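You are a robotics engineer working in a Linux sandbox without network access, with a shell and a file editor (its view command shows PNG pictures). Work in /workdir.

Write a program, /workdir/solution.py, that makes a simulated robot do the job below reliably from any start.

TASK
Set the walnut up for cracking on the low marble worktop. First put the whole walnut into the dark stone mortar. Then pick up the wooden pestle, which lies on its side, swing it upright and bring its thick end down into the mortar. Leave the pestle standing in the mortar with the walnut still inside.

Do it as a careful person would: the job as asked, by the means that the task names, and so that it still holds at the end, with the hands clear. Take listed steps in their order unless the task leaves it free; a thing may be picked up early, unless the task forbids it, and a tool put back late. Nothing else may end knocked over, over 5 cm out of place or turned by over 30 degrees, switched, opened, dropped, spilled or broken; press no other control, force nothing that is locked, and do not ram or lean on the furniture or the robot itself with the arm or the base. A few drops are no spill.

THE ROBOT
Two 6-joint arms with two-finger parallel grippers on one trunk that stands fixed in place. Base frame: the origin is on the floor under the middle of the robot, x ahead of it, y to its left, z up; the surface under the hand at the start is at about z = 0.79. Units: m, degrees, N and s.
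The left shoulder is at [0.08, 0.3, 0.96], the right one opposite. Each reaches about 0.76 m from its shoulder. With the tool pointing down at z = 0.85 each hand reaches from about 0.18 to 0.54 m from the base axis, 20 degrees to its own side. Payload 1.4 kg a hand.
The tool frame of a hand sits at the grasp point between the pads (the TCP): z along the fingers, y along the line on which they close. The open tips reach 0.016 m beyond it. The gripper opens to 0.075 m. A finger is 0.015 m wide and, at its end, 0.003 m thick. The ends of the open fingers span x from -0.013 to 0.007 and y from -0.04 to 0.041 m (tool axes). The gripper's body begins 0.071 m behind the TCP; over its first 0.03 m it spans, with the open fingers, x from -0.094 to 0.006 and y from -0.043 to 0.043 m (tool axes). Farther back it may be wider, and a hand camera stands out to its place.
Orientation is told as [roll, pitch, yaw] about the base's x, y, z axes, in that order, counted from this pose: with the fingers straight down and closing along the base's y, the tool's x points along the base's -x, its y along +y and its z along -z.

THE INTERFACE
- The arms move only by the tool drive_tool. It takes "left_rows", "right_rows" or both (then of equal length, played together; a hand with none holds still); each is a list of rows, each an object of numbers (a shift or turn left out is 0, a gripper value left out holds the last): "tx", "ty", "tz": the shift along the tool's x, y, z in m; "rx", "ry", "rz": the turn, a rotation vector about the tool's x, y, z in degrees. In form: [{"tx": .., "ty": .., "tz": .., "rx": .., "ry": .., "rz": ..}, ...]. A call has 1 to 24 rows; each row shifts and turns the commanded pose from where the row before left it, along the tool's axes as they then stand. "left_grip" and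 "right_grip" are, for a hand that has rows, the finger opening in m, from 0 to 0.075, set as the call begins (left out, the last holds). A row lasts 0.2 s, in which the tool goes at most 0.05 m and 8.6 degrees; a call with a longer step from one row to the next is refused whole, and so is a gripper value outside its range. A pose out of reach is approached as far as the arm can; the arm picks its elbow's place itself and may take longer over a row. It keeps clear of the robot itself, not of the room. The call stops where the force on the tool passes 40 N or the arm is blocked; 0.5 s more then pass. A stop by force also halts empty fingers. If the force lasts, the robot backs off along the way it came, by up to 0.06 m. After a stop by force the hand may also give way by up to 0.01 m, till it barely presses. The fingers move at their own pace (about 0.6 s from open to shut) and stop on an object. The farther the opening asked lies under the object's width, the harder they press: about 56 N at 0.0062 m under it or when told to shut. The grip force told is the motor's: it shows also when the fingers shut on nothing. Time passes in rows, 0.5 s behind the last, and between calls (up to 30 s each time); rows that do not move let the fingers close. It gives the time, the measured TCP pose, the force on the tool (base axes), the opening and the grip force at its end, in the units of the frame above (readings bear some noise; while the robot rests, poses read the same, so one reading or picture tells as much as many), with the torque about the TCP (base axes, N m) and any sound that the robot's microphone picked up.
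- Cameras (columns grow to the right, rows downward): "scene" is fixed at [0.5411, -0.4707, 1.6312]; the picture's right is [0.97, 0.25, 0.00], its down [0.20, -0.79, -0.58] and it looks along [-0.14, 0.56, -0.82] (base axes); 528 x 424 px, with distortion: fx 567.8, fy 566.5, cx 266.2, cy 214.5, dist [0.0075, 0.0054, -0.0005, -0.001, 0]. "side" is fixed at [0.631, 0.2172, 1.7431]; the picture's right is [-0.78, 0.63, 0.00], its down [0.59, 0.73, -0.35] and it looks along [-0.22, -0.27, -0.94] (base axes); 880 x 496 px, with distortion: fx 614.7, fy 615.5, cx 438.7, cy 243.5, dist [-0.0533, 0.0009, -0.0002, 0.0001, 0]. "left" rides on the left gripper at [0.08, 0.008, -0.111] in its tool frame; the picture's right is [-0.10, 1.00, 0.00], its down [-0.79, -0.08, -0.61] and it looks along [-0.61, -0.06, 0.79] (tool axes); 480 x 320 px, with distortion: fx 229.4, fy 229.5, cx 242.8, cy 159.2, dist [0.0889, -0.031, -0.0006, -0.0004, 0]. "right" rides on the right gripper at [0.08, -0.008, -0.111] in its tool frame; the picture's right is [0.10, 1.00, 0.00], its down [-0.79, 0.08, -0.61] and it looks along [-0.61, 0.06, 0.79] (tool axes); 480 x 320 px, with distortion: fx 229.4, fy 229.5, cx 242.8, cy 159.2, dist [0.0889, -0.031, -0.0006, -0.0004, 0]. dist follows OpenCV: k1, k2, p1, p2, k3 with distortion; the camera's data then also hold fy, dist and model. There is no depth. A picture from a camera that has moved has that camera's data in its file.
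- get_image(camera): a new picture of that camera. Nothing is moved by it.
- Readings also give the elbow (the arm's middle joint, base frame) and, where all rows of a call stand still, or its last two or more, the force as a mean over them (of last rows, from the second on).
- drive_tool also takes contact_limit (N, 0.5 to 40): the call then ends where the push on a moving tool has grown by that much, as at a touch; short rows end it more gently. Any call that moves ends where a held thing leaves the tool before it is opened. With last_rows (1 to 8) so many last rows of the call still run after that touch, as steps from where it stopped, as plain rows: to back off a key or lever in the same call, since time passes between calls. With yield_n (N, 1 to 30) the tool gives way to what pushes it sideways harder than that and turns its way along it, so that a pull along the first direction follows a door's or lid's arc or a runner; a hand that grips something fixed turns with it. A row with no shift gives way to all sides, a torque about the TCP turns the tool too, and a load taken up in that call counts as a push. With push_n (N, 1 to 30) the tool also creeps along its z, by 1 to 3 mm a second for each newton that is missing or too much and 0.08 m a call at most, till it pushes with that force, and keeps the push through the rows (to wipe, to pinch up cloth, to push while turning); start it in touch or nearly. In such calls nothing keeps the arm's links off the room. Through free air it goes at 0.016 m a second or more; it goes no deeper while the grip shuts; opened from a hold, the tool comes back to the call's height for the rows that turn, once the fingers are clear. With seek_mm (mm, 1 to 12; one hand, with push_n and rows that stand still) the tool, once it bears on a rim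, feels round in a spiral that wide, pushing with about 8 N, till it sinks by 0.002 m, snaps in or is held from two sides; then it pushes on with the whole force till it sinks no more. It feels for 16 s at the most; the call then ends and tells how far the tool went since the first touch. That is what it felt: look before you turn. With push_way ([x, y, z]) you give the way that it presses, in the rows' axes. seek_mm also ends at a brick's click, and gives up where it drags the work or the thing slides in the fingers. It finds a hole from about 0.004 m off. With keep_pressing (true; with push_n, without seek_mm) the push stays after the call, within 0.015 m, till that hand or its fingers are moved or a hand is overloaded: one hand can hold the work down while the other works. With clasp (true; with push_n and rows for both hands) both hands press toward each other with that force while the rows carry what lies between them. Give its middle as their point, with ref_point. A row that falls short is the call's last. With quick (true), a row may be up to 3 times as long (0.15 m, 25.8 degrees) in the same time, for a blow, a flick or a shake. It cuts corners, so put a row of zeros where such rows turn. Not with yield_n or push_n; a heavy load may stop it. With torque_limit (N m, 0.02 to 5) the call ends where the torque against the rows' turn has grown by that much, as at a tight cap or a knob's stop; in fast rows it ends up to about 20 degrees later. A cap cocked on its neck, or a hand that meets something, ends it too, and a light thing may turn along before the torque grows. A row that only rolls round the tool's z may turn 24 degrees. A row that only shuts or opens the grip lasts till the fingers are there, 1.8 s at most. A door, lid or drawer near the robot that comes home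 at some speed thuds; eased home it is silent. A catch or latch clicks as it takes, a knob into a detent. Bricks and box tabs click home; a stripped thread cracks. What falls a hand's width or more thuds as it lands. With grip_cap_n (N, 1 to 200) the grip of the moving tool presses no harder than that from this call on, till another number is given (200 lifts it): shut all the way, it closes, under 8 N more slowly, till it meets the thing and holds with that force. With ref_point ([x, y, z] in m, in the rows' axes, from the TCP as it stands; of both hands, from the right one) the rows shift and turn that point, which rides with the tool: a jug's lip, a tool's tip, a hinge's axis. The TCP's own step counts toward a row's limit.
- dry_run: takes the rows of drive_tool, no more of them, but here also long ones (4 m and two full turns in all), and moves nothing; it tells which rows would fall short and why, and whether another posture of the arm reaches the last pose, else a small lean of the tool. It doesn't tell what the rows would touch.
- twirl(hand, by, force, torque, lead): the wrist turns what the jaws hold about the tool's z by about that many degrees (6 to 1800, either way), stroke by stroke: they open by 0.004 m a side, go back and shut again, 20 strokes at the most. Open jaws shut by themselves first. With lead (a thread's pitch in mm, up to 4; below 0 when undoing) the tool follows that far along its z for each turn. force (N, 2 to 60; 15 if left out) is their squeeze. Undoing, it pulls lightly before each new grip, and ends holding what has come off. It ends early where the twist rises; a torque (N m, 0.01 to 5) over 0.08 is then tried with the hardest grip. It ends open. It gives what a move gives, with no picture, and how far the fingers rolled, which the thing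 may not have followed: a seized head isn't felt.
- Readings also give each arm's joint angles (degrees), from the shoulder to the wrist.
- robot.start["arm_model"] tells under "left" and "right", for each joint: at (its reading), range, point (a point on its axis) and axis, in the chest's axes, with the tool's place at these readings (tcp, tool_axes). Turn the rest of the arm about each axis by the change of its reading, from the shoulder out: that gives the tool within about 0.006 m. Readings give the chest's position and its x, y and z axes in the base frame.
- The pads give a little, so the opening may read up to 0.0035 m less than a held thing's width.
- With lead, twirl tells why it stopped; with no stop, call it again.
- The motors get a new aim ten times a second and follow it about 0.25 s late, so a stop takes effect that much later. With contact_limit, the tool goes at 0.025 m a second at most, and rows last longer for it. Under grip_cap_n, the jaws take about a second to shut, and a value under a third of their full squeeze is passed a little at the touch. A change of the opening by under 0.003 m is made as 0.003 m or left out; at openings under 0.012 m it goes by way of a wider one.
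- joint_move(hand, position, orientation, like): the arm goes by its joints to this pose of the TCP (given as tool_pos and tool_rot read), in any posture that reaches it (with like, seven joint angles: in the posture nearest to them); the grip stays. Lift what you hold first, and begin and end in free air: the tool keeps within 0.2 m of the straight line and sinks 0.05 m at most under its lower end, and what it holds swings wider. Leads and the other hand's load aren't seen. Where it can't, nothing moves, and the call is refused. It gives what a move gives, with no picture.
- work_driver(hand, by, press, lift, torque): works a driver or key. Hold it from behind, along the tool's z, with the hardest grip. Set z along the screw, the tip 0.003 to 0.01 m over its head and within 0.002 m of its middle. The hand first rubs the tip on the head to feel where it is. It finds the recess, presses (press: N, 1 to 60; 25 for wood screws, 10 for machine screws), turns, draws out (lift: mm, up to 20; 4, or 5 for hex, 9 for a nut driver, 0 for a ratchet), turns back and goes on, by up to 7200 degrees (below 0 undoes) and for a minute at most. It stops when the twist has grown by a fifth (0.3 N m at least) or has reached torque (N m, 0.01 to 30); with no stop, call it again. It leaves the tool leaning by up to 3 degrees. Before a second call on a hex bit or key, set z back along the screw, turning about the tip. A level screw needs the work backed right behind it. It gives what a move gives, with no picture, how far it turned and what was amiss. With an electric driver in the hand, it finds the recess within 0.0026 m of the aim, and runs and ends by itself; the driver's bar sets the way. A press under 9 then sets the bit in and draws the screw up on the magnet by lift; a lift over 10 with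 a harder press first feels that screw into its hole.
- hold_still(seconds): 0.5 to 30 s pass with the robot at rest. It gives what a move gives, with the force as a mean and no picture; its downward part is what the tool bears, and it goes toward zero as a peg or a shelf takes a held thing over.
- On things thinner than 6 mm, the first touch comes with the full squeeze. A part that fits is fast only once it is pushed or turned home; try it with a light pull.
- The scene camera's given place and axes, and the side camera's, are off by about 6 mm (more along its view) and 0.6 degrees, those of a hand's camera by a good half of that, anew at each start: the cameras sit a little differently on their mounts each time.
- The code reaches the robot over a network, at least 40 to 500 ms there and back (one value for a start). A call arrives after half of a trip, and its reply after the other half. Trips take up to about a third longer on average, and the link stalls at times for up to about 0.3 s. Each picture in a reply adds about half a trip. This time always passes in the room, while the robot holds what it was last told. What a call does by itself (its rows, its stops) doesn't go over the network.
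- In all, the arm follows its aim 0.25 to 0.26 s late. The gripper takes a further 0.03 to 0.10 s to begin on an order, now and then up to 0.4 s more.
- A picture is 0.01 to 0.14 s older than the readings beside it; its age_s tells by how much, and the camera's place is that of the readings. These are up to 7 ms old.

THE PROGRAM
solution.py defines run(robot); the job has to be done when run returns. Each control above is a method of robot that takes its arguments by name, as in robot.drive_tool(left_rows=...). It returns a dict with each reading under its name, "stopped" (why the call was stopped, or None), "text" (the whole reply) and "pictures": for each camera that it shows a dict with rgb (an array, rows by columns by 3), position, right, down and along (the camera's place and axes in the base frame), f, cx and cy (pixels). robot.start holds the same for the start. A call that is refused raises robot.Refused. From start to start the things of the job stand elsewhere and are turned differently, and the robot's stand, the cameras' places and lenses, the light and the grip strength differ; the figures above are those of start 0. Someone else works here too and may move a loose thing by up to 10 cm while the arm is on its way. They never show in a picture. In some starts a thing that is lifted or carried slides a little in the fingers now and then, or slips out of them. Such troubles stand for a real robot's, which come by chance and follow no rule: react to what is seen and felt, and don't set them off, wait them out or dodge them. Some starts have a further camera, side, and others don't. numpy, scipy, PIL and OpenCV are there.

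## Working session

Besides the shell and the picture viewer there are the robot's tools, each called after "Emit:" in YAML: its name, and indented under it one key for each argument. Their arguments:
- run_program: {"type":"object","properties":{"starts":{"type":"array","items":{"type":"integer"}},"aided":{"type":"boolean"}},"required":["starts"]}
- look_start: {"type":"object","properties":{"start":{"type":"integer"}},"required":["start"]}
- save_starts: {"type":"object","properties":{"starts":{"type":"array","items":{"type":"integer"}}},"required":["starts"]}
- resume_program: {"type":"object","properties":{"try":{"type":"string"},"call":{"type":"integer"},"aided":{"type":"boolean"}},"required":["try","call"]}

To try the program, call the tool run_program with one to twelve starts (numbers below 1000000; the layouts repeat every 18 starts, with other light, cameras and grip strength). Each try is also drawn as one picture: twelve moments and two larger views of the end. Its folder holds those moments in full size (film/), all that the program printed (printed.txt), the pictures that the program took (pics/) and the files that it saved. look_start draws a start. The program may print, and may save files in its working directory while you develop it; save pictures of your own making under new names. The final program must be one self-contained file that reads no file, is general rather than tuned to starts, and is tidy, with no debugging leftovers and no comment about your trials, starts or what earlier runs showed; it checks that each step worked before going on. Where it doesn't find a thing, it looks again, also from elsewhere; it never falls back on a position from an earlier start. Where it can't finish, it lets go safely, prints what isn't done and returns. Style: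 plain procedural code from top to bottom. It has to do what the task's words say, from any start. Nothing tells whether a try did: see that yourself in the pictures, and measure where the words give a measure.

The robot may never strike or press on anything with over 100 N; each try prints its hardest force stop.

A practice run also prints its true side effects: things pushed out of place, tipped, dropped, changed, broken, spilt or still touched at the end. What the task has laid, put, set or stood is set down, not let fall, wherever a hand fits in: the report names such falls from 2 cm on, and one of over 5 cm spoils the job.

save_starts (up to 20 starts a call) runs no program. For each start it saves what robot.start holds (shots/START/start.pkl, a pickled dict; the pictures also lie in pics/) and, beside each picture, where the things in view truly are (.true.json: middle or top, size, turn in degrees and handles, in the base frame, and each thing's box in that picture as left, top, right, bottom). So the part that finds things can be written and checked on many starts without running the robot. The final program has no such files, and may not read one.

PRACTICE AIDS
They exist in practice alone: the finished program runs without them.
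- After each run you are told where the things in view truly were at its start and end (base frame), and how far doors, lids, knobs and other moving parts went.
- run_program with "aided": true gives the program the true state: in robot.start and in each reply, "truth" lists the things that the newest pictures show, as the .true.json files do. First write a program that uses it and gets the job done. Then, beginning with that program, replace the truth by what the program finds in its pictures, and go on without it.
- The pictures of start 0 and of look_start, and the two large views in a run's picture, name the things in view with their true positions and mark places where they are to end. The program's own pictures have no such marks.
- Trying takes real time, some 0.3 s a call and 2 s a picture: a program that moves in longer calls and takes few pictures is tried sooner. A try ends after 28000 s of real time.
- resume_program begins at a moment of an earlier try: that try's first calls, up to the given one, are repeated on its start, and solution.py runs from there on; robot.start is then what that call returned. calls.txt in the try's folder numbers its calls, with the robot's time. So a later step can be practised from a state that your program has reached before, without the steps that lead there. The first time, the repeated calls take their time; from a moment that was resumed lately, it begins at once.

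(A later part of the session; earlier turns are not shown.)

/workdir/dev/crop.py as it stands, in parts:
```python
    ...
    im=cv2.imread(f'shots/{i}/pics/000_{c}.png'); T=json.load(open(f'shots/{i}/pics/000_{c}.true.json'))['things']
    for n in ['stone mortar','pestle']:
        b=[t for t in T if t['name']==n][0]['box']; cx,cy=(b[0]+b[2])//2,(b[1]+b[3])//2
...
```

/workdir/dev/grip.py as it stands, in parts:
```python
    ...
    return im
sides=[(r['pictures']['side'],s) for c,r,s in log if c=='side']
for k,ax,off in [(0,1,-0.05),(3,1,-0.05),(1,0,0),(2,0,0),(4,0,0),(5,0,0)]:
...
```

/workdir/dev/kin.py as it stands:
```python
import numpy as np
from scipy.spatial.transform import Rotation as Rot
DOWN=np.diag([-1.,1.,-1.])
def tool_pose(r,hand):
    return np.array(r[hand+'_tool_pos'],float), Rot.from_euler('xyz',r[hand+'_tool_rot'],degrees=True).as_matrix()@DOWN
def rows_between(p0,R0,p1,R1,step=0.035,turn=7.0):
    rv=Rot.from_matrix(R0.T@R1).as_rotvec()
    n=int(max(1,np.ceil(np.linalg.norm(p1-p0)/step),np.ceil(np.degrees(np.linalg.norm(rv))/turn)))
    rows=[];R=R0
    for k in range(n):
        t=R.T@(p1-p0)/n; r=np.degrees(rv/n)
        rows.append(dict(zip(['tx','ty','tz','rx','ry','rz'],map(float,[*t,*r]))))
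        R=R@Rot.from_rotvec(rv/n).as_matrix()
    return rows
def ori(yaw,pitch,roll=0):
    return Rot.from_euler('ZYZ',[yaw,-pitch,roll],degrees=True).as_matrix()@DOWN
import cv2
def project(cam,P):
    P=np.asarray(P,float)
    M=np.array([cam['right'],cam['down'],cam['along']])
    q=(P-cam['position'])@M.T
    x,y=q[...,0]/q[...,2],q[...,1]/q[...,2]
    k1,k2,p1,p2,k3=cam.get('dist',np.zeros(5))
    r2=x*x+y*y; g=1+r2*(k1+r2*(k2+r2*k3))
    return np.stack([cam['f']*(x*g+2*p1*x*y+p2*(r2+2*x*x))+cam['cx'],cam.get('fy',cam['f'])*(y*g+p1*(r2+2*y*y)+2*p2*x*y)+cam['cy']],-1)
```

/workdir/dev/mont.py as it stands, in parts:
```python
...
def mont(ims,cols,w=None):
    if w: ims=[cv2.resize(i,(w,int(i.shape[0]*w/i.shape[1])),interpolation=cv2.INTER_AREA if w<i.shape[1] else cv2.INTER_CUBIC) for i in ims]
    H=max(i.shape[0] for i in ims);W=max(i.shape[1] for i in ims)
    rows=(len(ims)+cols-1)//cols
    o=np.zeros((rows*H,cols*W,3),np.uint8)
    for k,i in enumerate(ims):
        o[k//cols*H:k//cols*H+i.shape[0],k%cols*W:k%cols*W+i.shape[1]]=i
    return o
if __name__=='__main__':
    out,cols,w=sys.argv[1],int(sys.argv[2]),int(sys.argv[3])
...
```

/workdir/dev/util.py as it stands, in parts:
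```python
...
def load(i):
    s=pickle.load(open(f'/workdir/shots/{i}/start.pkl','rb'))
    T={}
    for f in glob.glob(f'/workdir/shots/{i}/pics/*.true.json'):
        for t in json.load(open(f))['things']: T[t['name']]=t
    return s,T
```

View /workdir/dev/a.png

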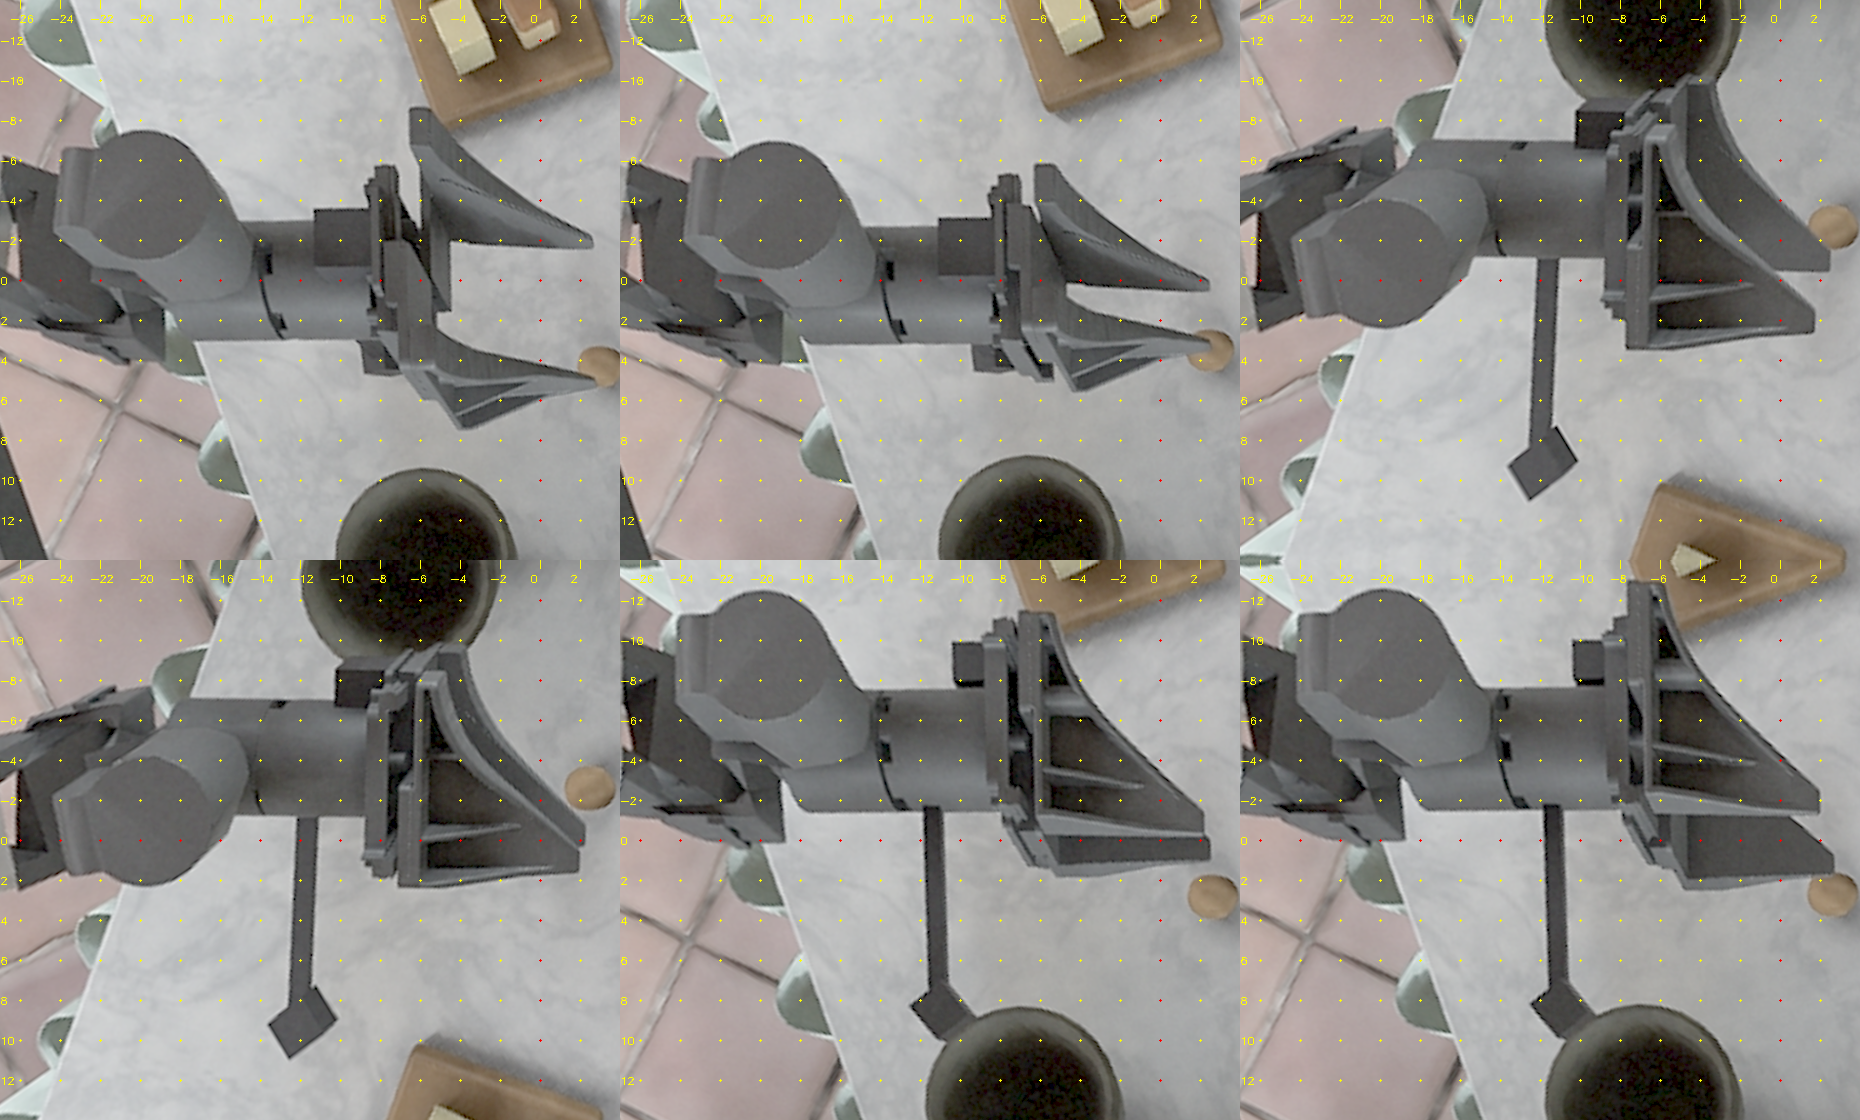

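View /workdir/dev/b.png

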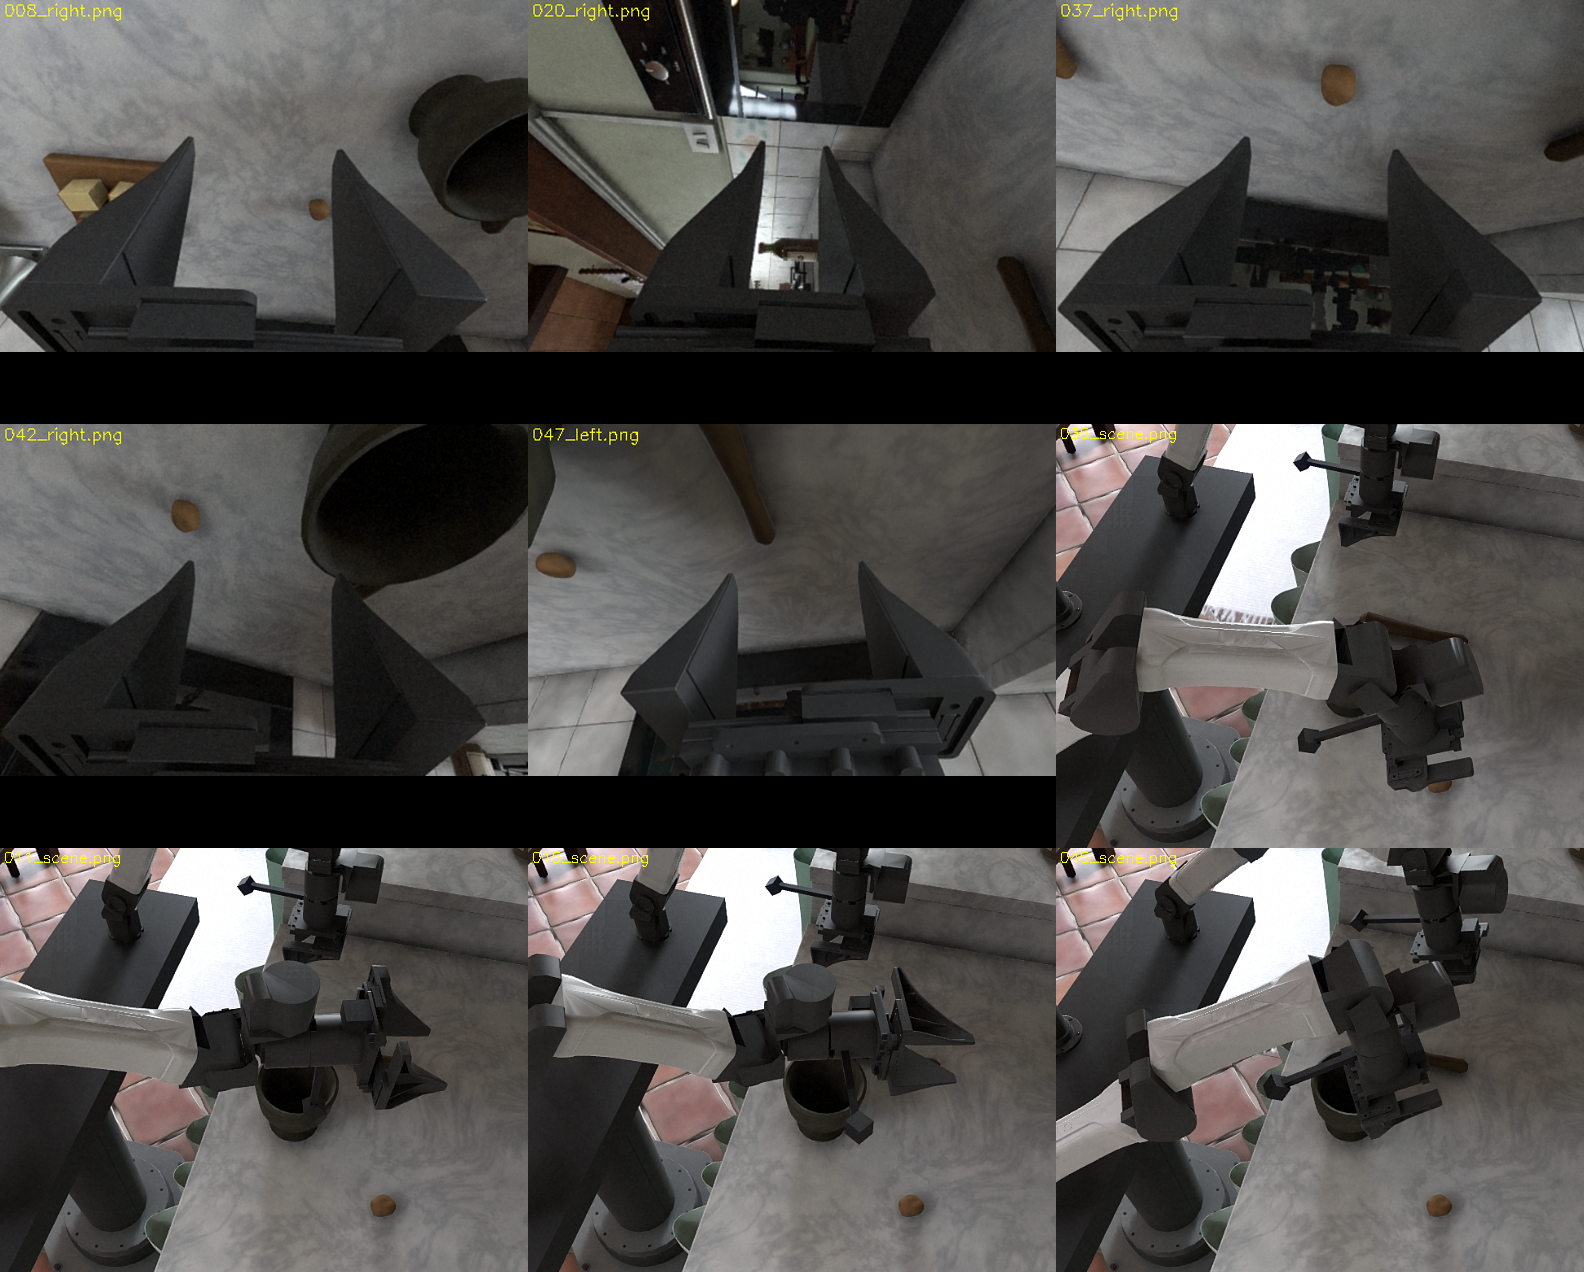

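```bash
cd /workdir && cat > dev/prof.py <<'E'
import sys; sys.path.insert(0,'dev')
from kin import *; from util import *; from mont import mont
from scipy.optimize import least_squares
from scipy.ndimage import map_coordinates, gaussian_filter
def rings(prof,base,axis,n=72,step=0.004):
    prof=np.array(prof); L=np.r_[0,np.cumsum(np.linalg.norm(np.diff(prof,axis=0),axis=1))]
    t=np.concatenate([np.linspace(a,b,max(2,int(np.ceil((b-a)/step))+1))[:-1] for a,b in zip(L[:-1],L[1:])]+[[L[-1]]])
    s=np.interp(t,L,prof[:,0]); r=np.interp(t,L,prof[:,1])
    u=np.cross(axis,[0,1,0.01]); u/=np.linalg.norm(u); v=np.cross(axis,u); a=np.linspace(0,2*np.pi,n,endpoint=False)
    return base+s[:,None,None]*axis+r[:,None,None]*(np.cos(a)[:,None]*u+np.sin(a)[:,None]*v)
def outline(uv,K=6):
    o=uv.reshape(-1,2).min(0)-4; q=(uv-o)*K; m=np.zeros(tuple((q.reshape(-1,2).max(0)+4*K).astype(int)[::-1]),np.uint8)
    for i in range(len(q)-1): cv2.fillConvexPoly(m,cv2.convexHull(np.round(q[i:i+2].reshape(-1,2)).astype(np.int32)),1)
    c=max(cv2.findContours(m,cv2.RETR_EXTERNAL,cv2.CHAIN_APPROX_NONE)[0],key=len)[:,0].astype(float)
    return c/K+o
MORT=[(0,0.041),(0.010,0.040),(0.022,0.035),(0.035,0.041),(0.065,0.056),(0.095,0.062),(0.116,0.0625)]
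PEST=[(0,0.008),(0.013,0.019),(0.07,0.0145),(0.125,0.0112),(0.182,0.014),(0.195,0.006)]
def edge(cam,uv,w=3):
    c=outline(uv); t=np.roll(c,-9,0)-np.roll(c,9,0); n=np.c_[-t[:,1],t[:,0]]; n/=np.linalg.norm(n,axis=1)[:,None]
    c=c[::12];n=n[::12]
    if np.mean(((c-c.mean(0))*n).sum(1))<0:n=-n
    g=gaussian_filter(cam['rgb'][...,2].astype(float),0.6); d=np.arange(-w,w+.01,.25)
    S=c[:,None]+d[None,:,None]*n[:,None]; p=map_coordinates(g,[S[...,1],S[...,0]],order=3)
    gr=np.gradient(p,axis=1); k=gr.argmax(1)
    return c,n,d[k]
if __name__=='__main__':
  from scipy.spatial import cKDTree
  for name,prof,knots in [('stone mortar',MORT,None),('pestle',PEST,None)]:
    acc=[];ims=[]
    for i in range(36):
      s,T=load(i)
      for cn in ['scene','side']:
        cam=s['pictures'][cn]; c0=np.array(T[name]['centre'])
        ax=np.array([0,0,1.]) if name!='pestle' else np.array([np.cos(.03),0,-np.sin(.03)])
        P=rings(prof,c0-ax*prof[-1][0]/2,ax); uv=project(cam,P); sc=cam['f']/np.dot(c0-cam['position'],cam['along'])
        off=np.zeros(2)
        for w in [12,8,4,3,3]:
            c,n,d=edge(cam,uv+off,w); off+=least_squares(lambda x:n@x-d,[0,0],loss='soft_l1',f_scale=.5).x
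        c,n,d=edge(cam,uv+off,3)
        if np.median(abs(d))>1.2: continue
        k=cKDTree((uv+off).reshape(-1,2)).query(c)[1]; sv=((P.reshape(-1,3)[k]-c0)@ax)+prof[-1][0]/2
        acc.append(np.c_[sv,d/sc])
        if i in(12,4,10) and cn=='scene':
            m=c.mean(0).astype(int); im=cv2.copyMakeBorder(cam['rgb'][...,::-1],80,80,80,80,0)[m[1]+5:m[1]+155,m[0]+5:m[0]+155]
            im=cv2.resize((255*(im/255.)**.55).astype(np.uint8),None,fx=3,fy=3,interpolation=cv2.INTER_CUBIC)
            for q in c: cv2.circle(im,tuple(((q-m+75.5)*3-.5).round().astype(int).tolist()),1,(0,0,255),-1)
            ims.append(im)
    A=np.vstack(acc); print(name,len(acc)); pr=np.array(prof)
    for b in np.arange(0,prof[-1][0]+.005,0.007):
        m=abs(A[:,0]-b)<0.003
        if m.sum()>10: print('  s %.3f r %.4f n %d'%(b,np.interp(b,pr[:,0],pr[:,1])+np.median(A[m,1]),m.sum()))
    cv2.imwrite('dev/%s.png'%name[0],mont(ims,3))
  # top-down view
  ims=[]
  for i in [4,5,7]:
    s,T=load(i); cam=s['pictures']['side']; X,Y=np.meshgrid(np.arange(1.1,0.2,-.003),np.arange(.6,-.75,-.003),indexing='ij')
    uv=project(cam,np.stack([X,Y,X*0+.79],-1)).astype(np.float32); im=cv2.remap(cam['rgb'][...,::-1].copy(),uv[...,0],uv[...,1],1)
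    im=(255*(im/255.)**.7).astype(np.uint8)
    for x in np.arange(.3,1.1,.1): cv2.putText(im,'-%.1f'%x,(0,int((1.1-x)/.003)+4),0,.35,(0,255,255))
    for y in np.arange(-.6,.6,.1): cv2.putText(im,'|%.1f'%y,(int((.6-y)/.003),10),0,.3,(0,255,255))
    ims.append(im)
  a=np.vstack([cv2.imread('dev/s.png'),cv2.imread('dev/p.png')]); b=mont(ims,3)
  cv2.imwrite('dev/a.png',np.vstack([a,cv2.resize(b,(a.shape[1],b.shape[0]))]))
E
python3 dev/prof.py
```

```text
stone mortar 72
  s 0.000 r 0.0414 n 1364
  s 0.007 r 0.0410 n 61
  s 0.042 r 0.0461 n 19
  s 0.049 r 0.0497 n 21
  s 0.056 r 0.0532 n 41
  s 0.063 r 0.0563 n 355
  s 0.070 r 0.0584 n 329
  s 0.077 r 0.0593 n 195
  s 0.084 r 0.0602 n 129
  s 0.091 r 0.0608 n 263
  s 0.098 r 0.0617 n 273
  s 0.105 r 0.0626 n 223
  s 0.112 r 0.0629 n 823
pestle 69
  s 0.000 r 0.0080 n 458
  s 0.007 r 0.0135 n 229
  s 0.014 r 0.0180 n 327
  s 0.021 r 0.0168 n 128
  s 0.028 r 0.0160 n 129
  s 0.035 r 0.0155 n 193
  s 0.042 r 0.0149 n 257
  s 0.049 r 0.0144 n 262
  s 0.056 r 0.0141 n 255
  s 0.063 r 0.0137 n 131
  s 0.070 r 0.0133 n 127
  s 0.077 r 0.0129 n 129
  s 0.084 r 0.0125 n 269
  s 0.091 r 0.0122 n 264
  s 0.098 r 0.0118 n 130
  s 0.105 r 0.0115 n 135
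  s 0.112 r 0.0111 n 268
  s 0.119 r 0.0107 n 261
  s 0.126 r 0.0103 n 256
  s 0.133 r 0.0103 n 134
  s 0.140 r 0.0105 n 128
  s 0.147 r 0.0109 n 210
  s 0.154 r 0.0113 n 257
  s 0.161 r 0.0116 n 261
  s 0.168 r 0.0120 n 253
  s 0.175 r 0.0123 n 133
  s 0.182 r 0.0131 n 171
  s 0.189 r 0.0105 n 259
  s 0.196 r 0.0060 n 291
```

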